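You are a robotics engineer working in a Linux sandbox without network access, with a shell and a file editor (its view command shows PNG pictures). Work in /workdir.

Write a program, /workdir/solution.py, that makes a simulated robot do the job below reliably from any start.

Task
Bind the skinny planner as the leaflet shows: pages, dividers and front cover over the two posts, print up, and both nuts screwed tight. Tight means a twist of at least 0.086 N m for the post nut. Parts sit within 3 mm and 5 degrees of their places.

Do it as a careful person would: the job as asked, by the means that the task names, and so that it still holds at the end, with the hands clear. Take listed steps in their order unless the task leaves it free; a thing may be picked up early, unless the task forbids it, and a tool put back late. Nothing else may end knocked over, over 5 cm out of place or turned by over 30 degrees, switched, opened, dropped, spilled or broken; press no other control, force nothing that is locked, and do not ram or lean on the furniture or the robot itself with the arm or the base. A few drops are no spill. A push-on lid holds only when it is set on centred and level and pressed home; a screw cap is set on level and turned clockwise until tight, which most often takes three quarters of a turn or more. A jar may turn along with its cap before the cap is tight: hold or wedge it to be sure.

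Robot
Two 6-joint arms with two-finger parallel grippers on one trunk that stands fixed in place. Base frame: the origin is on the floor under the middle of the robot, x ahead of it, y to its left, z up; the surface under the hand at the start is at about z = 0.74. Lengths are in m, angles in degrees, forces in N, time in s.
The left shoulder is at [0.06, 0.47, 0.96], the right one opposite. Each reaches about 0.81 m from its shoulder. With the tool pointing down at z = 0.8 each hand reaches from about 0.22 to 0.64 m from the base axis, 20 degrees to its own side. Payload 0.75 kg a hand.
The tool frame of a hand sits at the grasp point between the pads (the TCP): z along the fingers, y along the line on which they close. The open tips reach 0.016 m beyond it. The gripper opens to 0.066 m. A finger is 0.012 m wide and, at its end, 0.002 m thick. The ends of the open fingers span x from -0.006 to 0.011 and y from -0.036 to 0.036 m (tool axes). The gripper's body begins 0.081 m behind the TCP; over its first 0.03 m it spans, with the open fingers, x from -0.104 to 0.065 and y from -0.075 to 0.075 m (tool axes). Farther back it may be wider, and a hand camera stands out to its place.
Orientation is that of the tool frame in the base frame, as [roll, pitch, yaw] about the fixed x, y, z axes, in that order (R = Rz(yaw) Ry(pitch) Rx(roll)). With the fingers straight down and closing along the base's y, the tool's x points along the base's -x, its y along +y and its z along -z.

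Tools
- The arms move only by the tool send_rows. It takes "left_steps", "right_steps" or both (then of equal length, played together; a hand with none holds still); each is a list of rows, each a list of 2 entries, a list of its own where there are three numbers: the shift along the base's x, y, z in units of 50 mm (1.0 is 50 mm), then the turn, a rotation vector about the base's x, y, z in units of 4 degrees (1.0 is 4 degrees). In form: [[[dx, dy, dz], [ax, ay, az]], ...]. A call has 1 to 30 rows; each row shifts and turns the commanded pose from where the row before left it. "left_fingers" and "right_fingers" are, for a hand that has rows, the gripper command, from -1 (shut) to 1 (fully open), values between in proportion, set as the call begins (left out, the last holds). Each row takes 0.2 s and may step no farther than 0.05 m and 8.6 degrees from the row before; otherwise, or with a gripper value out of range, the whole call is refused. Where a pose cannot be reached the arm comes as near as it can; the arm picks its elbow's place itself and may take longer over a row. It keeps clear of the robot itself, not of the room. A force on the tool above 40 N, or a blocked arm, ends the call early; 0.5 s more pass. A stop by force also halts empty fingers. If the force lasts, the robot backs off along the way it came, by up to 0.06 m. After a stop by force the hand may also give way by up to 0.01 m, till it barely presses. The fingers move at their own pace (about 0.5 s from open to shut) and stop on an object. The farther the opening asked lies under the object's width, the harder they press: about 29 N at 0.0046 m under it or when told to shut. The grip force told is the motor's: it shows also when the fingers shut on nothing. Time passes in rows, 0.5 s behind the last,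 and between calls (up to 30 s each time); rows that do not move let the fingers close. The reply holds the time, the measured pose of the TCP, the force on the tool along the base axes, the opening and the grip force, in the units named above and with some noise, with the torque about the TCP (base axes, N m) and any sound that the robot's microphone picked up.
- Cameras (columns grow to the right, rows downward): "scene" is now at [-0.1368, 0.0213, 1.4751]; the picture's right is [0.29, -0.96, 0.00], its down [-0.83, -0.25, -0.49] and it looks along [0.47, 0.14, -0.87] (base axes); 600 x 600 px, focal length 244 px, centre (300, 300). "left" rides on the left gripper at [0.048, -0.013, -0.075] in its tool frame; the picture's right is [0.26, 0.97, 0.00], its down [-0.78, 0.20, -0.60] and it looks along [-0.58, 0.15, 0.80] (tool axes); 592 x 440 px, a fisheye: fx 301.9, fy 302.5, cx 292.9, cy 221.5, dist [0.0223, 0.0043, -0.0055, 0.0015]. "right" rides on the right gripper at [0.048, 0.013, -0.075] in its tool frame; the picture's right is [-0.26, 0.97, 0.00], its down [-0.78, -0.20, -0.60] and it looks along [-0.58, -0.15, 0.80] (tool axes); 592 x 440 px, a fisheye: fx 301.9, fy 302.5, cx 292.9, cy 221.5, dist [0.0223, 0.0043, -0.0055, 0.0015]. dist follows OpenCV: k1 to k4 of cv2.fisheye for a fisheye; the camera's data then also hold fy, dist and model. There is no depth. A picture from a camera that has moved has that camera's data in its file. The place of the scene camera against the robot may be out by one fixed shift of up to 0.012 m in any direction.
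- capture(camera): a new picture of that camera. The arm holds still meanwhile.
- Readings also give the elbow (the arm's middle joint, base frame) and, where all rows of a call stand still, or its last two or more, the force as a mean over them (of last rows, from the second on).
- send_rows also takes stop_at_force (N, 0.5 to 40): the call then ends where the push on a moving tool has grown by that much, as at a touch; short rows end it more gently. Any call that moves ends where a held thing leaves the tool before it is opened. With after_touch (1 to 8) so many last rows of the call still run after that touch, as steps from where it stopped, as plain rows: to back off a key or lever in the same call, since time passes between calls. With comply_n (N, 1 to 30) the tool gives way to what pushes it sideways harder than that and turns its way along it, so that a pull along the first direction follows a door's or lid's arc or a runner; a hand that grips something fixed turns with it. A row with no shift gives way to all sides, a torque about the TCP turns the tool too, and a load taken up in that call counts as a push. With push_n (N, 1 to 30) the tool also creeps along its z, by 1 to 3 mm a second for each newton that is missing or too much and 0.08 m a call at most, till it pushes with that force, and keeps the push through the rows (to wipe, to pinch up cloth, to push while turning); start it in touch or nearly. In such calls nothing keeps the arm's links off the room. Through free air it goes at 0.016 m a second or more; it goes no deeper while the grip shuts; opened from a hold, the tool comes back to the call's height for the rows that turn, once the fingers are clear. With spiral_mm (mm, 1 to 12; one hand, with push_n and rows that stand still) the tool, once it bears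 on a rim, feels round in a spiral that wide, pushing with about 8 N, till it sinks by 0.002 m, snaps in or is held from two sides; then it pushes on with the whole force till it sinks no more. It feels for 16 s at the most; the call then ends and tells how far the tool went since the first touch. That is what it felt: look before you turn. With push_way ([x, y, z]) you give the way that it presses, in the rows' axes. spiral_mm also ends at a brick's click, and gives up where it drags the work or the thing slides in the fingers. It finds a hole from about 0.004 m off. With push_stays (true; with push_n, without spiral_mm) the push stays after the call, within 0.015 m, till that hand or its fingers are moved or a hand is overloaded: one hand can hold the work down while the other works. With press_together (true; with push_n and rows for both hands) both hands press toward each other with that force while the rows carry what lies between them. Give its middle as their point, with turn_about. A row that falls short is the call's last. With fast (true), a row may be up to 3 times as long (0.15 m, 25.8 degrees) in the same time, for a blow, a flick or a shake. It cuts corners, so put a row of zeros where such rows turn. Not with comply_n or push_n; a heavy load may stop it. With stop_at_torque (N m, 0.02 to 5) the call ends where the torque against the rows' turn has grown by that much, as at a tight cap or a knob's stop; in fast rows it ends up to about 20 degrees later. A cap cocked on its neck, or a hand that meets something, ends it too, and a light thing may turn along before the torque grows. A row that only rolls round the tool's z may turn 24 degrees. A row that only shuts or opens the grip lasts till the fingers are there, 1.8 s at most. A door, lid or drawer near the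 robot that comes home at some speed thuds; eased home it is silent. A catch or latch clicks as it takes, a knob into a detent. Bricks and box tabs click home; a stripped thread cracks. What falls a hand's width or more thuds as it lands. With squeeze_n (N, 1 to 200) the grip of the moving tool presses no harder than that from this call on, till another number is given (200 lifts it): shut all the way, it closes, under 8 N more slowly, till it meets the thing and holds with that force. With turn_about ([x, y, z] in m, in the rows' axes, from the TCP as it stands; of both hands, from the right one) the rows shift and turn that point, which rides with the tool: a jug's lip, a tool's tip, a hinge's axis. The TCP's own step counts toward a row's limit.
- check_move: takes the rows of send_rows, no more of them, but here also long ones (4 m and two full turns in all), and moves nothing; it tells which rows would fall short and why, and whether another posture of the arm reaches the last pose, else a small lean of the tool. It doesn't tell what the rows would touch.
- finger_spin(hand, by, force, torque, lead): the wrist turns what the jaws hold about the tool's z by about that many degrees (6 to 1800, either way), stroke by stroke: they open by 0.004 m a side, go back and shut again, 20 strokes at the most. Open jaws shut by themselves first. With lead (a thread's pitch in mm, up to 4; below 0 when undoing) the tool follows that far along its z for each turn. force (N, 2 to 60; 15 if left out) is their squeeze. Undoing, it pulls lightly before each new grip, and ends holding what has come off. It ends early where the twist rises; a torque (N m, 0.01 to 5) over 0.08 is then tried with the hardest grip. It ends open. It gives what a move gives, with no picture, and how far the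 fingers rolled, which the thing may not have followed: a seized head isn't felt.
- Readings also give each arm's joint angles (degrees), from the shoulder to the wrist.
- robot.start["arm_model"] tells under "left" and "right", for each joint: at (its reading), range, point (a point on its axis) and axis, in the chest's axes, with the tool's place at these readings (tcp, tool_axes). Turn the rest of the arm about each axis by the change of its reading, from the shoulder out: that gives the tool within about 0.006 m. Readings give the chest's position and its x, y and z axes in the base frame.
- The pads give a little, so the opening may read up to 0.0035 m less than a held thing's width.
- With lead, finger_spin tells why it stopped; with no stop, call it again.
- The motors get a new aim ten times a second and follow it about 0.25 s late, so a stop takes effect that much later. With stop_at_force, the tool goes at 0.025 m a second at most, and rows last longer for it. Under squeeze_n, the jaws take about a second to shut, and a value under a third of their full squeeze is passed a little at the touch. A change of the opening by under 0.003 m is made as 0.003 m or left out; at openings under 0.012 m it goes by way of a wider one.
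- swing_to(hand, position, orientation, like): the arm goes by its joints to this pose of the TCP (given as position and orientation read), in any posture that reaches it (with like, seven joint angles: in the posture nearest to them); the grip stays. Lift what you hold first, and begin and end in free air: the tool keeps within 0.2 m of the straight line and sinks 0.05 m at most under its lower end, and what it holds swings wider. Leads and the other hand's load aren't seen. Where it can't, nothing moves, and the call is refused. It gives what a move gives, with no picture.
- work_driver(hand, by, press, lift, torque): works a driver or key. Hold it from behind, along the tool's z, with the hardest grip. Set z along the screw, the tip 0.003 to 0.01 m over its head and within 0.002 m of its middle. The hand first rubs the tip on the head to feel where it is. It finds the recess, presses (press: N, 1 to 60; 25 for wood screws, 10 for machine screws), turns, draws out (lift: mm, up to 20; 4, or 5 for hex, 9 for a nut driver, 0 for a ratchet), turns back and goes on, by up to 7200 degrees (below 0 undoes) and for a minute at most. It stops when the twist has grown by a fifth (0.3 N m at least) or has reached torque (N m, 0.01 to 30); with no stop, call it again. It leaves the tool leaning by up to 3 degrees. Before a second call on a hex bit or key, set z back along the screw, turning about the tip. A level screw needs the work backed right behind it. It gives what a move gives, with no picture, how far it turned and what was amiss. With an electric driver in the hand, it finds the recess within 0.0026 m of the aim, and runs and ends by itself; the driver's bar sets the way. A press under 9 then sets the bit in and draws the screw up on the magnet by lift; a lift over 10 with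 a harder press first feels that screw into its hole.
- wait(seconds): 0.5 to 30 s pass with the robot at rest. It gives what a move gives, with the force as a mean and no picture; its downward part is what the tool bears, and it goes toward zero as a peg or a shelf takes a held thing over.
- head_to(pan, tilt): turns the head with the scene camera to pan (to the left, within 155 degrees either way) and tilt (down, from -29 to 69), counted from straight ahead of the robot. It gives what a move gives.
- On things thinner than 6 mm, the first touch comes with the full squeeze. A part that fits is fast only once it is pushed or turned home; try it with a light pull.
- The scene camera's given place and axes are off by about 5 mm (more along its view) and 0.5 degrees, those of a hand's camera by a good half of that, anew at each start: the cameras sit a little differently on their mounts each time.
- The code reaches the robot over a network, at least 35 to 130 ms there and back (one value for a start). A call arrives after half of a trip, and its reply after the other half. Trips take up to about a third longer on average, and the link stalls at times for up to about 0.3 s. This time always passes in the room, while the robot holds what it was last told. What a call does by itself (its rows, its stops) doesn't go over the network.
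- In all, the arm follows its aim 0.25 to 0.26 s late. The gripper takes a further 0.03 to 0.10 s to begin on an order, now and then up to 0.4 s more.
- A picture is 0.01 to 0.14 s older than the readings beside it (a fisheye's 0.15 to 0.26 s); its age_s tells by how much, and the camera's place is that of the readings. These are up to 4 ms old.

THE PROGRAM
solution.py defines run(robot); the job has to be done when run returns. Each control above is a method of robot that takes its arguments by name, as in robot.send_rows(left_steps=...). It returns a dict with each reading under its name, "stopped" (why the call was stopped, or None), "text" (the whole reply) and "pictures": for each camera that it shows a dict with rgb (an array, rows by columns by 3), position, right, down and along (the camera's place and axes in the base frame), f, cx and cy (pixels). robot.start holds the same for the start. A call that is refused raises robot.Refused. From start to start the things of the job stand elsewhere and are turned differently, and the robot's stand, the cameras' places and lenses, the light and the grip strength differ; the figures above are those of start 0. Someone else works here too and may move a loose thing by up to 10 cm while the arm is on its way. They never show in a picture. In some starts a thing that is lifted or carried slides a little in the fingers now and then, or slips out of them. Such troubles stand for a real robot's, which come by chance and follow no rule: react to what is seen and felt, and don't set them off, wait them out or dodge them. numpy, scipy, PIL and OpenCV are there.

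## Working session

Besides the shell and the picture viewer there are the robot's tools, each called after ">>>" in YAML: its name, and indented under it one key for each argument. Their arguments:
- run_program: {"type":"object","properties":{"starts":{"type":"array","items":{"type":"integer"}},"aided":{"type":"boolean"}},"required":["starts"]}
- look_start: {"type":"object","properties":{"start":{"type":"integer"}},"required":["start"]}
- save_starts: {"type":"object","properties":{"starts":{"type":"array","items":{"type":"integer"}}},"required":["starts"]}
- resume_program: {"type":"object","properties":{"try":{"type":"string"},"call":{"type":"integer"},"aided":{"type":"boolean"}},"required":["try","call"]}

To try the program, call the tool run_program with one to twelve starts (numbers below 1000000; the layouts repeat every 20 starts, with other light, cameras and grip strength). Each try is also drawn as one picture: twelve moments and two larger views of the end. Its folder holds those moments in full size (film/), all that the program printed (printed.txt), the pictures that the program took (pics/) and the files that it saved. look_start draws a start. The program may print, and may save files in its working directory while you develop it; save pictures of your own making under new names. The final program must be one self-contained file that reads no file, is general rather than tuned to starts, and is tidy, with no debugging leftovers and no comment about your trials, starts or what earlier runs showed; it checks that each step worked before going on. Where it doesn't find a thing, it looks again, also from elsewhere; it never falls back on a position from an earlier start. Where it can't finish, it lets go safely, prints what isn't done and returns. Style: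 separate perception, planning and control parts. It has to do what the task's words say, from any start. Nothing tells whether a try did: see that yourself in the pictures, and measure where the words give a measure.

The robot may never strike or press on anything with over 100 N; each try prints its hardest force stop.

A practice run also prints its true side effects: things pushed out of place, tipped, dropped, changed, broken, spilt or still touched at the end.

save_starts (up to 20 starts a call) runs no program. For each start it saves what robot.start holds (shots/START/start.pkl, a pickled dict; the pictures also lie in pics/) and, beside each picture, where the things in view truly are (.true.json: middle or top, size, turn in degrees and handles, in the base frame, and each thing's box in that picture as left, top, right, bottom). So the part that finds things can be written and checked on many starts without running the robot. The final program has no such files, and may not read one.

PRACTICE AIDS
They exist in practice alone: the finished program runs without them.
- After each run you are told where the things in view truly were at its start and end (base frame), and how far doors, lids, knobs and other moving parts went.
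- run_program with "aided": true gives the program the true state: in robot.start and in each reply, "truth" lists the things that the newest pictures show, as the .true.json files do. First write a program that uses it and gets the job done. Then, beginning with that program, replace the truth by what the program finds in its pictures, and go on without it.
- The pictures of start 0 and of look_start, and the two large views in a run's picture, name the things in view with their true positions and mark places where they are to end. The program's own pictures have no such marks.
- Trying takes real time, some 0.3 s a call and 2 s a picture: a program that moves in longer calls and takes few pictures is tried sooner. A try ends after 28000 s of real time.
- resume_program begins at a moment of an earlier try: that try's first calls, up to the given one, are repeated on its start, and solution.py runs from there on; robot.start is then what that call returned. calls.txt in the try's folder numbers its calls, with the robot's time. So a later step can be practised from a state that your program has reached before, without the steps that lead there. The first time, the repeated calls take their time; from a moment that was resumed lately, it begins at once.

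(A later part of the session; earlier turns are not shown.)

```bash
cd /workdir && cat src/a_head.py src/b_edges.py src/c_fit.py src/d_find.py
```

```text
"""Binds the skinny planner: six sheets over the two posts of the back cover, then two nuts.

Lengths are in metres and angles in radians unless a name or comment says otherwise.
A pose is a 4 x 4 matrix. A sheet's frame lies in the middle of its printed face, with x
towards its heading, y towards its holes and z out of the print.
"""
from dataclasses import dataclass, field

import cv2
import numpy as np
from scipy.spatial.transform import Rotation

MM = 1e-3
DEG = np.pi / 180


# ======================================================================================
# Geometry
# ======================================================================================

def pose(rotation=np.eye(3), position=(0, 0, 0)):
    matrix = np.eye(4)
    matrix[:3, :3] = rotation
    matrix[:3, 3] = position
    return matrix


def turn(vector):
    return Rotation.from_rotvec(vector).as_matrix()


def shift(x=0.0, y=0.0, z=0.0):
    return pose(position=(x, y, z))


def flat_pose(x, y, z, yaw):
    return pose(turn([0, 0, yaw]), (x, y, z))


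def inverse(matrix):
    return pose(matrix[:3, :3].T, -matrix[:3, :3].T @ matrix[:3, 3])


def carry(matrix, points):
    return np.asarray(points) @ matrix[:3, :3].T + matrix[:3, 3]


def nudge(vector):
    """The pose for a small shift and turn, given as six numbers."""
    return pose(turn(vector[3:6]), vector[:3])


def as_vector(matrix):
    return np.r_[matrix[:3, 3], Rotation.from_matrix(matrix[:3, :3]).as_rotvec()]


def difference(to, start):
    """Shift and turn from one pose to another, in the axes that both are given in."""
    return as_vector(pose(to[:3, :3] @ start[:3, :3].T, to[:3, 3] - start[:3, 3]))


def nearest_rotation(matrix):
    u, _, vt = np.linalg.svd(matrix)
    return u @ vt


def yaw_of(matrix):
    return np.arctan2(matrix[1, 0], matrix[0, 0])


def tilt_of(matrix):
    return np.arccos(np.clip(matrix[2, 2], -1, 1))


def levelled(matrix, z=None):
    return flat_pose(matrix[0, 3], matrix[1, 3], matrix[2, 3] if z is None else z, yaw_of(matrix))


def wrapped(angle):
    return (angle + np.pi) % (2 * np.pi) - np.pi


def unit(vectors):
    return vectors / np.maximum(np.linalg.norm(vectors, axis=-1, keepdims=True), 1e-12)


def jacobian(function, at, steps):
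    value = function(at)
    columns = [(function(at + step) - value) / size for step, size in zip(np.diag(steps), steps)]
    return value, np.array(columns).T


# ======================================================================================
# The parts and the gripper
# ======================================================================================

# An edge is a row of numbers: a point on it, its direction, the way out of the area that it
# bounds, whether that area is the brighter (1) or the darker side (-1), and the wall under it.
POINT, ALONG, OUTWARD, POLARITY, WALL = slice(0, 3), slice(3, 6), slice(6, 9), 9, 10


def line_edges(start, end, outward, polarity=0, wall=0.0, trim=1.5, pitch=1.5):
    """Edges along a line that is given in millimetres."""
    start, end = np.array(start, float), np.array(end, float)
    length = np.linalg.norm(end - start)
    along = (end - start) / length
    places = np.linspace(trim, length - trim, max(2, int((length - 2 * trim) / pitch) + 1))
    return np.array([[*(start + along * s) * MM, *along, *outward, polarity, wall] for s in places])


def outline_edges(corners, **options):
    """Edges round a flat polygon whose corners (millimetres) run counter-clockwise."""
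    corners = np.c_[corners, np.zeros(len(corners))]
    return np.vstack([line_edges(a, b, np.cross(unit(b - a), [0, 0, 1]), **options)
                      for a, b in zip(corners, np.roll(corners, -1, 0))
                      if np.linalg.norm(b - a) > 4])


def circle_edges(x, y, radius, polarity=0, count=16, wall=0.0):
    """Edges round a flat circle that is given in millimetres."""
    return np.array([[(x + radius * np.cos(a)) * MM, (y + radius * np.sin(a)) * MM, 0,
                      -np.sin(a), np.cos(a), 0, np.cos(a), np.sin(a), 0, polarity, wall]
                     for a in (np.arange(count) + 0.5) * 2 * np.pi / count])


def box(x0, x1, y0, y1):
    return [(x0, y0), (x1, y0), (x1, y1), (x0, y1)]


TABLE_Z = 0.740
RAIL_Z = 0.758
TRAY_FLOOR_Z = 0.746
POST_TOP = 35 * MM
POSTS = np.array([[-36.0, 18.4, 0], [36.0, 18.4, 0]]) * MM
HOLE_RADIUS = 3.2 * MM
SHEET = box(-58.5, 58.5, -28, 28)
SHEET_WIDTH = 56 * MM

BLACK, CREAM, WHITE = (22, 21, 23), (205, 190, 155), (215, 208, 190)
TRAY_COLOUR, TABLE_COLOUR = (62, 64, 66), (195, 180, 140)


@dataclass(eq=False)
class Part:
    """A part as seen from above: coloured patches to search for and edges to measure by."""
    name: str
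    thickness: float
    patches: list
    edges: np.ndarray


def rim_edges(thickness, polarity=0):
    return outline_edges(SHEET, polarity=polarity, wall=thickness, trim=4, pitch=2)


def hole_edges():
    return np.vstack([circle_edges(x, y, HOLE_RADIUS / MM, polarity=-1) for x, y, _ in POSTS / MM])


def page_block(name, colour):
    return Part(name, 5 * MM, [(SHEET, colour)], np.vstack([rim_edges(5 * MM), hole_edges()]))


def divider(name, colour, tab_y):
    tab = [(58.5, tab_y - 12), (69.5, tab_y - 10), (69.5, tab_y + 10), (58.5, tab_y + 12)]
    rim = rim_edges(3 * MM)
    rim = rim[(rim[:, 0] < 58 * MM) | (np.abs(rim[:, 1] - tab_y * MM) > 14 * MM)]
    dots = [circle_edges(-48.73 + 19.9 * (column + row % 2 / 2), 8.75 - 6.31 * row, 1.95, 1, 6)
            for row in range(6) for column in range(5 - row % 2)]
    return Part(name, 3 * MM, [(SHEET, colour), (tab, colour)], np.vstack([rim, hole_edges(), *dots]))


def printed_cover(name, patches, colour):
    edges = [rim_edges(3 * MM, polarity=-1)] + [outline_edges(p, polarity=1) for p in patches]
    return Part(name, 3 * MM, [(SHEET, BLACK)] + [(p, colour) for p in patches], np.vstack(edges))


STRIPES = [(-47.07, -38.3), (-30.05, -21.27), (-12.89, -5.58), (22.31, 30.05), (38.3, 47.07)]
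BACK_COVER = printed_cover("back cover", [box(-55.9, 55.9, -26.25, 12.25)], CREAM)
LEAFLET_ORDER = [
    page_block("note pages", (135, 165, 190)),
    divider("teal divider", (30, 135, 105), -13),
    page_block("week pages", WHITE),
    divider("orange divider", (200, 100, 25), 13),
    page_block("month pages", (205, 130, 145)),
    printed_cover("front cover", [box(*stripe, -26.25, 12.15) for stripe in STRIPES], WHITE),
]

TIP_DEPTH = 16 * MM
FULL_OPENING = 66 * MM
# The outline of a finger's end, in millimetres in the tool frame, from its pad outwards.
FINGER_INNER = [(-15.75, 3.87, -24), (-1.57, 0, 16), (7.6, 0, 16)]
FINGER_OUTER = [(8.2, 2.19, 16), (12.3, 10.54, -4)]


def finger_corners(opening, side):
    return (np.array(FINGER_INNER + FINGER_OUTER) + [0, opening / MM / 2, 0]) * [1, side, 1]


def finger_edges(opening):
    edges = []
    for side in (1, -1):
        up_inside, far, near, outside, up_outside = finger_corners(opening, side)
        edges += [line_edges(far, near, (0, -side, 0), -1, trim=1, pitch=0.7),
                  line_edges(far, up_inside, (-1, 0, 0), -1, trim=3),
                  line_edges(outside, up_outside, (1, 0, 0), -1, trim=2, pitch=1)]
    return np.vstack(edges)


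# ======================================================================================
# Perception
# ======================================================================================

class Picture:
    """An image with its lens. Points and rays are in the camera's own frame."""

    def __init__(self, data):
        self.image = cv2.GaussianBlur(np.asarray(data["rgb"], np.float32), (0, 0), 0.5)
        self.focal = np.array([data["f"], data.get("fy", data["f"])])
        self.centre = np.array([data["cx"], data["cy"]])
        self.fisheye = np.array(data["dist"]) if data.get("model") == "fisheye" else None
        axes = np.array([data["right"], data["down"], data["along"]]).T
        self.pose = pose(nearest_rotation(axes), data["position"])
        self.free = np.ones(self.image.shape[:2], np.uint8)

    def project(self, points):
        if self.fisheye is None:
            return points[..., :2] / np.maximum(points[..., 2:], 1e-6) * self.focal + self.centre
        radius = np.maximum(np.hypot(points[..., 0], points[..., 1]), 1e-12)
        angle = np.arctan2(radius, points[..., 2])
        bent = angle * np.polyval(np.r_[self.fisheye[::-1], 1], angle ** 2)
        return points[..., :2] * (bent / radius)[..., None] * self.focal + self.centre

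    def sample(self, pixels, method=cv2.INTER_CUBIC):
        pixels = np.clip(pixels, -50, 2000).astype(np.float32)
        return cv2.remap(self.image, pixels[..., 0], pixels[..., 1], method)

    def shows(self, pixels):
        """Which of these pixels lie in the picture and aren't hidden by the hand."""
        column, row = np.moveaxis(np.round(np.clip(pixels, -50, 2000)).astype(int), -1, 0)
        rows, columns = self.free.shape
        inside = (column > 2) & (row > 2) & (column < columns - 3) & (row < rows - 3)
        return inside & (self.free[row.clip(0, rows - 1), column.clip(0, columns - 1)] > 0)


@dataclass
class Fit:
    """Where a set of edges lies in the camera's frame, and how well the picture bears it out."""
    pose: np.ndarray
    support: float
    visible: float
    information: np.ndarray


def edge_points(edges, in_camera):
    """The edges' points as the camera sees them: a wall that faces it ends at its foot."""
    points = edges[:, POINT].copy()
    eye = inverse(in_camera)[:3, 3]
    points[:, 2] -= edges[:, WALL] * (((eye - points) * edges[:, OUTWARD]).sum(1) > 0)
    return points


def seek_edges(picture, points, edges, in_camera, reach):
    """Looks across each edge, within `reach` pixels, for the nearest clear step in colour."""
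    def direction(vectors):
        return unit(picture.project(carry(in_camera, points + 0.1 * MM * vectors)) - pixels)

    pixels = picture.project(carry(in_camera, points))
    along = direction(edges[:, ALONG])
    across = along[:, ::-1] * [1, -1]
    across *= np.sign((direction(edges[:, OUTWARD]) * across).sum(1))[:, None]
    offsets = np.arange(-reach - 1.5, reach + 1.51, 0.25)
    line = pixels[:, None] + across[:, None] * offsets[None, :, None]
    profile = sum(picture.sample(line + side * along[:, None]) for side in (-0.8, 0, 0.8)) / 3
    fall = profile[:, :-8] - profile[:, 8:]
    offsets = offsets[4:-4]
    polarity = np.sign(fall.sum(2))
    strength = np.linalg.norm(fall, axis=2) * (polarity * edges[:, POLARITY, None] >= 0)
    rows = np.arange(len(edges))
    best = (strength * np.exp(-0.5 * (offsets / (0.8 * reach)) ** 2)).argmax(1)
    for _ in range(4):
        best = best.clip(2, len(offsets) - 3)
        best += np.stack([strength[rows, best + k] for k in (-1, 0, 1)]).argmax(0) - 1
    best = best.clip(2, len(offsets) - 3)
    before, peak, after = (strength[rows, best + k] for k in (-2, 0, 2))
    fraction = np.clip(0.5 * (before - after) / np.minimum(before - 2 * peak + after, -1e-6), -1, 1)
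    found = pixels + across * (offsets[best] + 0.5 * fraction)[:, None]
    visible = picture.shows(pixels)
    clear = visible & (peak > 10) & (peak >= before) & (peak >= after)
    return found, across, polarity[rows, best], clear, visible


def fit_edges(picture, edges, guess, spread, reaches=(8, 5, 3, 2, 2)):
    """Moves `guess` (by about `spread` at most) till the edges lie on those in the picture.

    A seventh unknown is how far bright areas bloom into dark ones.
    """
    prior = np.diag(np.r_[spread, 0.3] ** -2.0)
    state = np.zeros(7)
    for reach in reaches:
        in_camera = guess @ nudge(state)
        points = edge_points(edges, in_camera)
        found, across, polarity, clear, visible = seek_edges(picture, points, edges, in_camera, reach)
        if clear.sum() < 8:
            return Fit(guess, 0.0, visible.mean(), np.zeros((6, 6)))

        def misses(x):
            pixels = picture.project(carry(guess @ nudge(x), points[clear]))
            return ((pixels - found[clear]) * across[clear]).sum(1) + x[6] * polarity[clear]

        miss, slope = jacobian(misses, state, [1e-5] * 3 + [1e-4] * 3 + [1e-3])
        step = np.zeros(7)
        for scale in reach / np.array([1, 2, 3, 5, 6]):
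            weight = 0.25 / scale ** 2 / (1 + ((miss + slope @ step) / scale) ** 2) ** 2
            normal = (slope.T * weight) @ slope
            step = -np.linalg.solve(normal + prior, (slope.T * weight) @ miss + prior @ state)
        state = state + step
    support = (np.abs(miss + slope @ step) < 0.7).sum() / visible.sum()
    return Fit(guess @ nudge(state), support, visible.mean(), normal[:6, :6])


def hide_fingers(picture, mount, opening):
    """Marks the two wedges of a hand camera's picture that its fingers fill."""
    for side in (1, -1):
        wedge = picture.project(carry(inverse(mount), finger_corners(opening, side) * MM))
        wedge[0] += 900 * unit(wedge[0] - wedge[1])
        wedge[-1] += 900 * unit(wedge[-1] - wedge[-2])
        cv2.fillPoly(picture.free, [np.round(wedge).astype(np.int32)], 0)
    picture.free = cv2.erode(picture.free, np.ones((7, 7), np.uint8))


def fit_mount(picture, mount, opening):
    """The camera's pose in the tool frame, from where the fingers' ends appear."""
    edges = finger_edges(opening)
    tries = [np.zeros(3), *(2.2 * MM * np.vstack([np.eye(3), -np.eye(3)]))]
    fits = [fit_edges(picture, edges, shift(*offset) @ inverse(mount), [2 * MM] * 3 + [1e-4] * 3,
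                      (9, 6, 4, 2)) for offset in tries]
    best = max(fits, key=lambda fit: fit.support)
    return inverse(best.pose), best.support


def contrast_features(image):
    """Brightness and two hues as logarithms, so that exposure and colour cast only add to them."""
    red, green, blue = np.moveaxis(np.log(np.maximum(np.asarray(image, np.float32), 0) + 25), -1, 0)
    return np.stack([(red + green + blue) / 3, 2 * (red - green), 2 * (blue - green)], -1)


def top_view(picture, camera, z, area, pitch):
    """The picture laid on a level plane; rows run along the base's x, columns along its y."""
    x0, x1, y0, y1 = area
    grid = np.stack([*np.meshgrid(np.arange(x0, x1, pitch), np.arange(y0, y1, pitch), indexing="ij")], -1)
    points = np.concatenate([grid, np.full(grid.shape[:2] + (1,), z)], -1)
    pixels = picture.project(carry(inverse(camera), points))
    return picture.sample(pixels, cv2.INTER_LINEAR), picture.shows(pixels)


def drawn(part, yaw, pitch, ground, margin=10 * MM):
    """The part on a plain ground as a top view would show it, and the area that counts."""
    fine = 3
    reach = max(np.linalg.norm(patch, axis=1).max() for patch, _ in part.patches) * MM + margin
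    half = int(reach / pitch) + 1
    size = (2 * half + 1) * fine
    image = np.full((size, size, 3), ground, np.float32)
    area = np.zeros((size, size), np.float32)
    for patch, colour in part.patches:
        corners = np.array(patch) * MM @ turn([0, 0, yaw])[:2, :2].T / pitch * fine + (size - 1) / 2
        polygon = [np.round(corners[:, ::-1]).astype(np.int32)]
        cv2.fillPoly(image, polygon, colour)
        cv2.fillPoly(area, polygon, 1)
        cv2.polylines(area, polygon, True, 1, int(2 * margin / pitch * fine))
    image, area = (cv2.resize(a, None, fx=1 / fine, fy=1 / fine, interpolation=cv2.INTER_AREA)
                   for a in (image, area))
    return contrast_features(cv2.GaussianBlur(image, (0, 0), 0.8)), area


def search(picture, camera, part, z, area, pitch, yaws, grounds=(TRAY_COLOUR, TABLE_COLOUR), count=3):
    """The likeliest level poses of a part at about height z, as (likeness, pose), best first."""
    image, shown = top_view(picture, camera, z, area, pitch)
    shown = shown.astype(np.float32)
    view = contrast_features(cv2.GaussianBlur(image, (0, 0), 0.6)) * shown[..., None]
    energy = (view ** 2).sum(2)
    best, best_yaw = np.full(shown.shape, -1.0), np.zeros(shown.shape)

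    def under(values, kernel):
        return cv2.filter2D(values, -1, kernel, borderType=cv2.BORDER_CONSTANT)

    for yaw in yaws:
        drawings = [drawn(part, yaw, pitch, ground) for ground in grounds]
        weight = drawings[0][1]
        seen = under(shown, weight) + 1e-3
        means = np.stack([under(view[..., k], weight) / seen for k in range(3)], -1)
        spread = np.maximum(under(energy, weight) - seen * (means ** 2).sum(2), 0)
        for drawing, _ in drawings:
            drawing = drawing - np.average(drawing.reshape(-1, 3), 0, weight.ravel())
            kernel = drawing * weight[..., None]
            product = sum(under(view[..., k], kernel[..., k]) - means[..., k] * under(shown, kernel[..., k])
                          for k in range(3))
            own = (kernel * drawing).sum()
            likeness = product / np.sqrt(own * (spread + 0.1 * own))
            best_yaw[likeness > best] = yaw
            best = np.maximum(best, likeness)
    found = []
    for _ in range(count):
        row, column = np.unravel_index(best.argmax(), best.shape)
        place = flat_pose(area[0] + row * pitch, area[2] + column * pitch, z, best_yaw[row, column])
        found.append((best[row, column], place))
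        cv2.circle(best, (int(column), int(row)), int(25 * MM / pitch), -1, -1)
    return found
```

```bash
cd /workdir && cat dev/load.py dev/mont.py dev/kin0.py dev/base0.py dev/t_scene.py
```

```text
import json,glob,pickle,sys,os
for _f in sorted(glob.glob('/workdir/src/*.py')): exec(compile(open(_f).read(),_f,'exec'))
from scipy.optimize import least_squares
np.set_printoptions(precision=2,suppress=True,linewidth=200)
def load(p):
    d=json.load(open(p.replace('.png','.json'))); d['rgb']=cv2.imread(p)[:,:,::-1].copy(); return Picture(d)
def toolT(r,h): return pose(Rotation.from_euler('xyz',r[h+'_orientation'],degrees=True).as_matrix(),r[h+'_position'])
def show(T): return '%s %s'%(np.round(T[:3,3]*1e3,1),np.round(Rotation.from_matrix(T[:3,:3]).as_euler('xyz',degrees=True),2))
def overlay(pic,T,M,im=None,k=2,col=(255,0,0)):
    if im is None: im=cv2.resize(pic.image.clip(0,255).astype(np.uint8),None,fx=k,fy=k,interpolation=cv2.INTER_CUBIC)
    for u in pic.project(carry(T,edge_points(M,T))): cv2.circle(im,tuple(np.round((u+.5)*k-.5).astype(int)),0,col,2)
    return im
def tile(ims,cols,out='/workdir/m.png'):
    h=max(i.shape[0] for i in ims); w=max(i.shape[1] for i in ims)
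    W=np.zeros((h*((len(ims)+cols-1)//cols),w*cols,3),np.uint8)
    for k,i in enumerate(ims): W[(k//cols)*h:(k//cols)*h+i.shape[0],(k%cols)*w:(k%cols)*w+i.shape[1]]=i.clip(0,255)
    cv2.imwrite(out,W[:,:,::-1])
def rect(pic,T,xr,yr,res,z=0):
    X,Y=np.meshgrid(np.arange(xr[0],xr[1],res),np.arange(yr[1],yr[0],-res))
    return pic.sample(pic.project(carry(T,np.stack([X,Y,np.full_like(X,z)],-1)))).clip(0,255).astype(np.uint8)
import sys,glob
from PIL import Image, ImageDraw
def mont(files,out='m.png',cols=3,scale=1.0,crop=None):
    ims=[Image.open(f).convert('RGB') for f in files]
    if crop: ims=[i.crop(crop) for i in ims]
    w,h=max(i.width for i in ims),max(i.height for i in ims); w=int(w*scale);h=int(h*scale)
    W=Image.new('RGB',(cols*w,((len(ims)+cols-1)//cols)*h))
    for k,(i,f) in enumerate(zip(ims,files)):
        i=i.resize((int(i.width*scale),int(i.height*scale)),Image.LANCZOS); ImageDraw.Draw(i).text((3,3),f.split('/')[-1],fill=(255,255,0))
        W.paste(i,((k%cols)*w,(k//cols)*h))
    W.save(out)
if __name__=='__main__':
    d=sys.argv[1]; cols=int(sys.argv[2]); sc=float(sys.argv[3])
    fs=[glob.glob(f'{d}/pics/{int(n):03d}_*.png')[0] for n in sys.argv[4:]]
    mont(fs,'/workdir/m.png',cols,sc)
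class Chain:
    def __init__(s,model,chest):
        k=[i for i,(a,b) in enumerate(model['range']) if b>a]; s.k=k
        s.at=np.radians(model['at'])[k]; s.lim=np.radians(model['range'])[k]
        s.ax=np.array(model['axis'])[k]; s.ax/=np.linalg.norm(s.ax,axis=1,keepdims=True)
        s.pt=np.array(model['point'])[k]+chest
        U,_,V=np.linalg.svd(np.array(model['tool_axes']).T)
        s.T0=T_(U@V,np.array(model['tcp'])+chest)
    def fk(s,q,jac=False):
        T=np.eye(4); A=[];P=[]
        Rs=Rot.from_rotvec(s.ax*(q-s.at)[:,None]).as_matrix()
        for a,p,R in zip(s.ax,s.pt,Rs):
            A.append(T[:3,:3]@a); P.append(app(T,p)); T=T@T_(R,p-R@p)
        T=T@s.T0
        if not jac: return T
        A=np.array(A); return T,np.vstack([np.cross(A,T[:3,3]-np.array(P)).T,A.T])
    def ik(s,T,q):
        q=np.array(q,float)
        for _ in range(30):
            F,J=s.fk(q,True); e=np.r_[T[:3,3]-F[:3,3],Rot.from_matrix(T[:3,:3]@F[:3,:3].T).as_rotvec()]
            if np.abs(e).max()<1e-7: break
            d=np.linalg.solve(J.T@J+1e-6*np.eye(6),J.T@e); q+=d*min(1,.4/np.abs(d).max())
        return q
def toolT(r,h): return T_(Rot.from_euler('xyz',r[h+'_orientation'],degrees=True).as_matrix(),r[h+'_position'])
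import time, pickle, os
import numpy as np
from scipy.spatial.transform import Rotation as Rot

def down(yaw=0.0, tilt=0.0):
    return (Rot.from_euler('z', yaw, degrees=True)*Rot.from_euler('y', -tilt, degrees=True)*Rot.from_matrix(np.diag([-1.,1,-1]))).as_matrix()

class Rig:
    def __init__(s, robot):
        s.r=robot; s.last=robot.start; s.log=[]
        s.cmd={h:s.pose(h) for h in ('left','right')}
    def pose(s,h):
        return np.array(s.last[h+'_position']), Rot.from_euler('xyz', s.last[h+'_orientation'], degrees=True).as_matrix()
    def rows(s,h,p,R,step=0.04,ang=7.0,n=None):
        p0,R0=s.cmd[h]
        d=np.array(p)-p0; rv=Rot.from_matrix(R@R0.T).as_rotvec(degrees=True)
        n=n or max(1,int(np.ceil(max(np.linalg.norm(d)/step,np.linalg.norm(rv)/ang))))
        return [[(d/n/0.05).tolist(),(rv/n/4).tolist()]]*n
    def move(s,h,p,R,step=0.04,ang=7.0,fingers=None,still=0,**kw):
        rows=s.rows(h,p,R,step,ang)+[[[0,0,0],[0,0,0]]]*still
        t=time.time()
        while rows:
            a={h+'_steps':rows[:30]}; rows=rows[30:]
            if fingers is not None: a[h+'_fingers']=fingers
            s.last=s.r.send_rows(**a,**kw)
        s.cmd[h]=(np.array(p,float),R)
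        q,Q=s.pose(h)
        print('t=%.1f'%s.last['time'],h,'cmd',np.round(p,4),'err mm',np.round((q-p)*1e3,1),'deg',np.round(Rot.from_matrix(Q@R.T).as_rotvec(degrees=True),1),'F',s.last[h+'_wrist_force'],'w',s.last[h+'_grip_width'],s.last['stopped'],list(s.last.get('pictures',{})),'%.1fs'%(time.time()-t))
        return s.last
    def snap(s,c,tag=''):
        t=time.time()
        r=s.r.capture(camera=c)
        s.log.append((tag,c,r,s.last))
        print('snap',len(s.log)-1,tag,c,'%.1fs'%(time.time()-t))
        return r
    def save(s,name='log.pkl'):
        pickle.dump(s.log,open(name,'wb'))
def thing(reply,name):
    return [t for t in reply['truth'] if t['name']==name]
exec(open('/workdir/dev/load.py').read())
import time
N={'back cover':'back cover','note pages':'note page block','teal divider':'teal tab divider','week pages':'week page block','orange divider':'orange tab divider','month pages':'month page block','front cover':'striped front cover'}
for s in range(20):
    d=pickle.load(open(f'shots/{s}/start.pkl','rb')); pic=Picture(d['pictures']['scene'])
    T={x['name']:x for f in glob.glob(f'shots/{s}/pics/*.true.json') for x in json.load(open(f))['things']}
    t=time.time(); o=''
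    for part in [BACK_COVER]+LEAFLET_ORDER:
        x=T[N[part.name]]
        f=search(pic,pic.pose,part,.743 if part is BACK_COVER else .761,(.14,.62,-.42,.82),.003,np.arange(0,360,10)*DEG,grounds=[TABLE_COLOUR] if part is BACK_COVER else (TRAY_COLOUR, TABLE_COLOUR))
        e=[np.linalg.norm(p[:2,3]-x['centre'][:2])*1e3 for _,p in f]
        o+=' | %.2f %3.0f %4.0f %.2f'%(f[0][0],e[0],wrapped(yaw_of(f[0][1])-(x['yaw']+90)*DEG)/DEG,f[1][0])
    m=[fit_mount(Picture(d['pictures'][h]),inverse(toolT(d,h))@Picture(d['pictures'][h]).pose,.066)[1] for h in ('left','right')]
    print('%2d'%s,o,np.array(m),'%.1fs'%(time.time()-t))
```

```bash
cd /workdir && cat solution.py && python dev/mont.py runs/006_start9 3 0.8 1 2 3 4 5 6 2>&1; ls runs/006_start9/pics runs/003_start0/pics; cat shots/0/pics/*scene.true.json | head -80
```

```text
import time, pickle, os
import numpy as np
from scipy.spatial.transform import Rotation as Rot

def down(yaw=0.0, tilt=0.0):
    return (Rot.from_euler('z', yaw, degrees=True)*Rot.from_euler('y', -tilt, degrees=True)*Rot.from_matrix(np.diag([-1.,1,-1]))).as_matrix()

class Rig:
    def __init__(s, robot):
        s.r=robot; s.last=robot.start; s.log=[]
        s.cmd={h:s.pose(h) for h in ('left','right')}
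    def pose(s,h):
        return np.array(s.last[h+'_position']), Rot.from_euler('xyz', s.last[h+'_orientation'], degrees=True).as_matrix()
    def rows(s,h,p,R,step=0.04,ang=7.0,n=None):
        p0,R0=s.cmd[h]
        d=np.array(p)-p0; rv=Rot.from_matrix(R@R0.T).as_rotvec(degrees=True)
        n=n or max(1,int(np.ceil(max(np.linalg.norm(d)/step,np.linalg.norm(rv)/ang))))
        return [[(d/n/0.05).tolist(),(rv/n/4).tolist()]]*n
    def move(s,h,p,R,step=0.04,ang=7.0,fingers=None,still=0,**kw):
        rows=s.rows(h,p,R,step,ang)+[[[0,0,0],[0,0,0]]]*still
        t=time.time()
        while rows:
            a={h+'_steps':rows[:30]}; rows=rows[30:]
            if fingers is not None: a[h+'_fingers']=fingers
            s.last=s.r.send_rows(**a,**kw)
        s.cmd[h]=(np.array(p,float),R)
        q,Q=s.pose(h)
        print('t=%.1f'%s.last['time'],h,'cmd',np.round(p,4),'err mm',np.round((q-p)*1e3,1),'deg',np.round(Rot.from_matrix(Q@R.T).as_rotvec(degrees=True),1),'F',s.last[h+'_wrist_force'],'w',s.last[h+'_grip_width'],s.last['stopped'],list(s.last.get('pictures',{})),'%.1fs'%(time.time()-t))
        return s.last
    def snap(s,c,tag=''):
        t=time.time()
        r=s.r.capture(camera=c)
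        s.log.append((tag,c,r,s.last))
        print('snap',len(s.log)-1,tag,c,'%.1fs'%(time.time()-t))
        return r
    def save(s,name='log.pkl'):
        pickle.dump(s.log,open(name,'wb'))
def thing(reply,name):
    return [t for t in reply['truth'] if t['name']==name]
import numpy as np, cv2, json
from scipy.spatial.transform import Rotation as Rot
from scipy.ndimage import map_coordinates
from scipy.optimize import least_squares
def T_(R=np.eye(3),p=(0,0,0)):
    T=np.eye(4); T[:3,:3]=R; T[:3,3]=p; return T
def inv(T): return T_(T[:3,:3].T,-T[:3,:3].T@T[:3,3])
def app(T,P): return np.asarray(P)@T[:3,:3].T+T[:3,3]
def rz(d): return Rot.from_euler('z',d,degrees=True).as_matrix()
def twist(v): return T_(Rot.from_rotvec(v[3:]).as_matrix(),v[:3])
class Pic:
    def __init__(s,d):
        s.rgb=np.asarray(d['rgb']); s.f=np.array([d['f'],d.get('fy',d['f'])]); s.c=np.array([d['cx'],d['cy']])
        s.k=np.array(d['dist']) if d.get('model')=='fisheye' else None
        U,_,V=np.linalg.svd(np.array([d['right'],d['down'],d['along']]).T)
        s.T=T_(U@V,d['position'])
    @staticmethod
    def load(p):
        d=json.load(open(p.replace('.png','.json'))); d['rgb']=cv2.imread(p)[:,:,::-1].copy(); return Pic(d)
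    def proj(s,P):
        P=np.asarray(P,float)
        if s.k is None: return P[...,:2]/P[...,2:]*s.f+s.c
        r=np.maximum(np.hypot(P[...,0],P[...,1]),1e-12); t=np.arctan2(r,P[...,2]); t2=t*t
        td=t*(1+t2*(s.k[0]+t2*(s.k[1]+t2*(s.k[2]+t2*s.k[3]))))
        return P[...,:2]*(td/r)[...,None]*s.f+s.c
    def ray(s,uv):
        m=(np.asarray(uv,float)-s.c)/s.f
        if s.k is None:
            d=np.concatenate([m,np.ones(m.shape[:-1]+(1,))],-1); return d/np.linalg.norm(d,axis=-1,keepdims=True)
        td=np.maximum(np.linalg.norm(m,axis=-1),1e-12); t=td.copy()
        for _ in range(6):
            t2=t*t; t=td/(1+t2*(s.k[0]+t2*(s.k[1]+t2*(s.k[2]+t2*s.k[3]))))
        return np.concatenate([m*(np.sin(t)/td)[...,None],np.cos(t)[...,None]],-1)
    def rect(s,Tco,xr,yr,res,z=0):
        X,Y=np.meshgrid(np.arange(xr[0],xr[1],res),np.arange(yr[1],yr[0],-res))
        uv=s.proj(app(Tco,np.stack([X,Y,np.full_like(X,z)],-1))).astype(np.float32)
        return cv2.remap(s.rgb,uv[...,0],uv[...,1],cv2.INTER_CUBIC)
def pnp(pic,P,uv,T0):
    f=lambda v:(pic.proj(app(T0@twist(v),P))-uv).ravel()
    r=least_squares(f,np.zeros(6),x_scale=[.001]*3+[.01]*3); return T0@twist(r.x),np.sqrt(np.mean(r.fun**2))
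def seg(a,b,z=0,step=0.003):
    a=np.array(a,float)/1e3;b=np.array(b,float)/1e3; L=np.linalg.norm(b-a); n=max(2,int(L/step))
    t=(np.arange(n)+.5)/n; P=a+(b-a)*t[:,None]; d=(b-a)/L
    return np.c_[P,np.full(n,z/1e3),np.tile([d[0],d[1],0],(n,1))]
def box(x0,x1,y0,y1,z=0,m=3,step=0.003):
    return np.vstack([seg((x0+m,y0),(x1-m,y0),z,step),seg((x1,y0+m),(x1,y1-m),z,step),seg((x1-m,y1),(x0+m,y1),z,step),seg((x0,y1-m),(x0,y0+m),z,step)])
def circ(x,y,r,z=0,n=12):
    a=np.arange(n)*2*np.pi/n
    return np.c_[(x+r*np.cos(a))/1e3,(y+r*np.sin(a))/1e3,np.full(n,z/1e3),-np.sin(a),np.cos(a),np.zeros(n)]
def edges(pic,T,M,rng):
    uv=pic.proj(app(T,M[:,:3])); t=pic.proj(app(T,M[:,:3]+1e-4*M[:,3:6]))-uv; t/=np.linalg.norm(t,axis=1,keepdims=True)
    n=np.c_[t[:,1],-t[:,0]]; s=np.arange(-rng-1,rng+1.01,.25)
    img=cv2.GaussianBlur(pic.rgb.astype(np.float32),(0,0),0.6)
    pr=0
    for o in (-1,0,1):
        q=(uv[:,None]+n[:,None]*s[None,:,None]+o*t[:,None]).astype(np.float32)
        pr=pr+cv2.remap(img,q[...,0],q[...,1],cv2.INTER_CUBIC)/3
    g=np.linalg.norm(pr[:,8:]-pr[:,:-8],axis=2); s=s[4:-4]
    k=np.clip(g.argmax(1),2,len(s)-3); i=np.arange(len(k))
    a,b,c=g[i,k-2],g[i,k],g[i,k+2]; d=np.clip(.5*(a-c)/np.minimum(a-2*b+c,-1e-6),-1,1)*.5
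    ok=(b>12)&(k>2)&(k<len(s)-3)&(uv[:,0]>3)&(uv[:,1]>3)&(uv[:,0]<588)&(uv[:,1]<436)
    return uv+n*(s[k]+d)[:,None],n,ok
def refine(pic,T,M,rngs=(5,3,2,2)):
    for rng in rngs:
        q,n,ok=edges(pic,T,M,rng)
        f=lambda v:((pic.proj(app(T@twist(v),M[ok,:3]))-q[ok])*n[ok]).sum(1)
        r=least_squares(f,np.zeros(6),x_scale=[.001]*3+[.01]*3,loss='cauchy',f_scale=rng/6); T=T@twist(r.x)
    return T,np.median(np.abs(r.fun)),ok.mean()
def show(T): return np.round(T[:3,3]*1e3,1),np.round(Rot.from_matrix(T[:3,:3]).as_euler('xyz',degrees=True),2)
def grid(im,xr,yr,res):
    im=im.copy()
    for x in range(-70,71,10):
        u=int(round((x/1e3-xr[0])/res)); cv2.line(im,(u,0),(u,12),(255,0,0),1); cv2.putText(im,str(x),(u+2,22),0,.4,(255,0,0))
    for y in range(-30,31,10):
        v=int(round((yr[1]-y/1e3)/res)); cv2.line(im,(0,v),(12,v),(255,0,0),1); cv2.putText(im,str(y),(12,v+4),0,.4,(255,0,0))
    return im
class Chain:
    def __init__(s,model,chest):
        k=[i for i,(a,b) in enumerate(model['range']) if b>a]; s.k=k
        s.at=np.radians(model['at'])[k]; s.lim=np.radians(model['range'])[k]
        s.ax=np.array(model['axis'])[k]; s.ax/=np.linalg.norm(s.ax,axis=1,keepdims=True)
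        s.pt=np.array(model['point'])[k]+chest
        U,_,V=np.linalg.svd(np.array(model['tool_axes']).T)
        s.T0=T_(U@V,np.array(model['tcp'])+chest)
    def fk(s,q,jac=False):
        T=np.eye(4); A=[];P=[]
        Rs=Rot.from_rotvec(s.ax*(q-s.at)[:,None]).as_matrix()
        for a,p,R in zip(s.ax,s.pt,Rs):
            A.append(T[:3,:3]@a); P.append(app(T,p)); T=T@T_(R,p-R@p)
        T=T@s.T0
        if not jac: return T
        A=np.array(A); return T,np.vstack([np.cross(A,T[:3,3]-np.array(P)).T,A.T])
    def ik(s,T,q):
        q=np.array(q,float)
        for _ in range(30):
            F,J=s.fk(q,True); e=np.r_[T[:3,3]-F[:3,3],Rot.from_matrix(T[:3,:3]@F[:3,:3].T).as_rotvec()]
            if np.abs(e).max()<1e-7: break
            d=np.linalg.solve(J.T@J+1e-6*np.eye(6),J.T@e); q+=d*min(1,.4/np.abs(d).max())
        return q
def toolT(r,h): return T_(Rot.from_euler('xyz',r[h+'_orientation'],degrees=True).as_matrix(),r[h+'_position'])
def run(robot):
    g=Rig(robot); st=robot.start
    b=thing(robot.start,'back cover')[0]; c=np.array(b['centre'])
    p=[c[0],c[1]+.0,0.80]
    g.move('left',[c[0],c[1],0.86],down(0)); g.move('left',[c[0]-.08,c[1],0.80],down(0))
    for f in (1,.6,0,-.5,-1,1):
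        g.move('left',*g.cmd['left'],fingers=f,still=4); g.snap('left',str(f))
    b=thing(robot.start,'note page block')[0]; c=np.array(b['centre']); y=b['yaw']+90
    g.move('left',[c[0],c[1],0.86],down(y))
    g.move('left',[c[0],c[1],0.80],down(y),still=1); g.snap('left','over')
    g.move('left',[c[0],c[1],0.765],down(y),step=.01,still=1); g.snap('left','at')
    print(g.move('left',*g.cmd['left'],fingers=-1,still=4)['text']); g.snap('left','shut')
    g.move('left',[c[0],c[1],0.81],down(y),step=.01,still=1); g.snap('left','up')
    g.move('left',[c[0],c[1],0.765],down(y),step=.01,still=1)
    g.move('left',*g.cmd['left'],fingers=1,still=4)
    g.move('left',[c[0],c[1],0.85],down(y)); g.move('left',[.3,.5,0.9],down(0))
    g.move('right',[.35,-.30,0.82],down(0))
    for f in (1,.6,0,-.5,-1,1):
        g.move('right',*g.cmd['right'],fingers=f,still=4); g.snap('right',str(f))
    for n in ('teal tab divider','striped front cover','orange tab divider'):
        b=thing(robot.start,n)[0]; c=np.array(b['centre']); y=b['yaw']+90
        g.move('right',[c[0]-.015,c[1],0.83],down(y))
        g.move('right',[c[0]-.015,c[1],0.79],down(y),still=1); g.snap('right',n)
    g.move('right',[.3,-.3,0.9],down(0))
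    g.save()
Traceback (most recent call last):
  File "/workdir/dev/mont.py", line 14, in <module>
    fs=[glob.glob(f'{d}/pics/{int(n):03d}_*.png')[0] for n in sys.argv[4:]]
        ~~~~~~~~~~~~~~~~~~~~~~~~~~~~~~~~~~~~~~~~~^^^
IndexError: list index out of range
runs/003_start0/pics:
000_left.json
000_left.png
000_right.json
000_right.png
000_scene.json
000_scene.png
006_left.json
006_left.png
008_left.json
008_left.png
011_left.json
011_left.png
013_left.json
013_left.png
015_left.json
015_left.png
018_left.json
018_left.png
021_left.json
021_left.png
023_left.json
023_left.png
026_left.json
026_left.png
028_left.json
028_left.png
030_left.json
030_left.png
032_left.json
032_left.png
034_left.json
034_left.png
037_left.json
037_left.png
040_right.json
040_right.png
042_right.json
042_right.png
045_right.json
045_right.png
047_right.json
047_right.png
049_right.json
049_right.png
051_right.json
051_right.png
054_scene.json
054_scene.png

runs/006_start9/pics:
000_left.json
000_left.png
000_right.json
000_right.png
000_scene.json
000_scene.png
004_left.json
004_left.png
007_left.json
007_left.png
009_left.json
009_left.png
011_left.json
011_left.png
014_left.json
014_left.png
016_left.json
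016_left.png
020_left.json
020_left.png
022_left.json
022_left.png
024_left.json
024_left.png
027_left.json
027_left.png
036_right.json
036_right.png
038_right.json
038_right.png
040_right.json
040_right.png
043_right.json
043_right.png
045_right.json
045_right.png
047_right.json
047_right.png
051_right.json
051_right.png
054_right.json
054_right.png
058_right.json
058_right.png
{"time_s": 0.0, "things": [{"name": "back cover", "centre": [0.342, 0.254, 0.757], "size": [0.056, 0.117, 0.035], "yaw": -20.0, "tilt": 0, "foot_top_z": [0.74, 0.775], "box": [262, 262, 296, 288]}, {"name": "note page block", "centre": [0.325, 0.515, 0.76], "size": [0.056, 0.117, 0.005], "yaw": -92.0, "tilt": 0, "foot_top_z": [0.758, 0.763], "box": [195, 244, 224, 272]}, {"name": "teal tab divider", "centre": [0.344, -0.141, 0.759], "size": [0.056, 0.128, 0.003], "yaw": -95.0, "tilt": 0, "foot_top_z": [0.758, 0.761], "box": [377, 284, 400, 318]}, {"name": "week page block", "centre": [0.322, 0.429, 0.76], "size": [0.056, 0.117, 0.005], "yaw": -92.0, "tilt": 0, "foot_top_z": [0.758, 0.763], "box": [217, 250, 245, 279]}, {"name": "orange tab divider", "centre": [0.358, 0.031, 0.759], "size": [0.056, 0.128, 0.003], "yaw": -95.0, "tilt": 0, "foot_top_z": [0.758, 0.761], "box": [327, 267, 352, 300]}, {"name": "month page block", "centre": [0.327, 0.601, 0.76], "size": [0.056, 0.117, 0.005], "yaw": -92.0, "tilt": 0, "foot_top_z": [0.758, 0.763], "box": [175, 239, 204, 266]}, {"name": "striped front cover", "centre": [0.345, -0.055, 0.759], "size": [0.056, 0.117, 0.003], "yaw": -95.0, "tilt": 0, "foot_top_z": [0.758, 0.761], "box": [352, 276, 376, 309]}, {"name": "post nut", "centre": [0.227, 0.422, 0.751], "size": [0.015, 0.015, 0.01], "yaw": -62.0, "tilt": 0, "foot_top_z": [0.746, 0.756]}, {"name": "post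 nut", "centre": [0.241, -0.046, 0.751], "size": [0.015, 0.015, 0.01], "yaw": 85.0, "tilt": 0, "foot_top_z": [0.746, 0.756]}, {"name": "planner leaflet", "centre": [0.645, 0.236, 0.873], "size": [0.42, 0.193, 0.265], "yaw": -100.0, "tilt": 0, "foot_top_z": [0.74, 1.005], "box": [252, 140, 375, 252]}, {"name": "cover tray", "centre": [0.33, -0.053, 0.749], "size": [0.26, 0.28, 0.018], "yaw": -95.0, "tilt": 0, "foot_top_z": [0.74, 0.758], "box": [314, 256, 407, 336]}, {"name": "page tray", "centre": [0.31, 0.515, 0.749], "size": [0.26, 0.28, 0.018], "yaw": -92.0, "tilt": 0, "foot_top_z": [0.74, 0.758], "box": [164, 229, 257, 292]}, {"name": "folded teal t-shirt", "centre": [0.53, -0.405, 0.771], "size": [0.189, 0.229, 0.021], "yaw": -89.0, "tilt": 0, "foot_top_z": [0.761, 0.782], "box": [445, 247, 502, 304]}]}
```

View /workdir/start0/pics/000_scene.png

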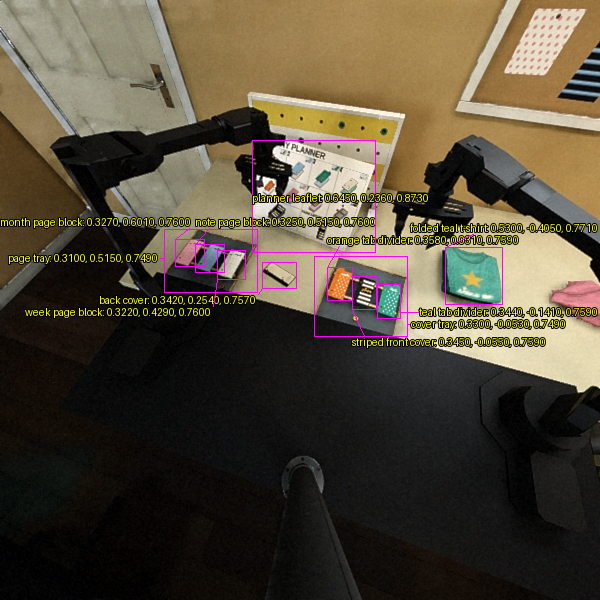

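```bash
cd /workdir && python dev/mont.py runs/003_start0 3 0.9 6 8 11 13 15 18 21 26 30 34 37 47
```

```text
(no output)
```

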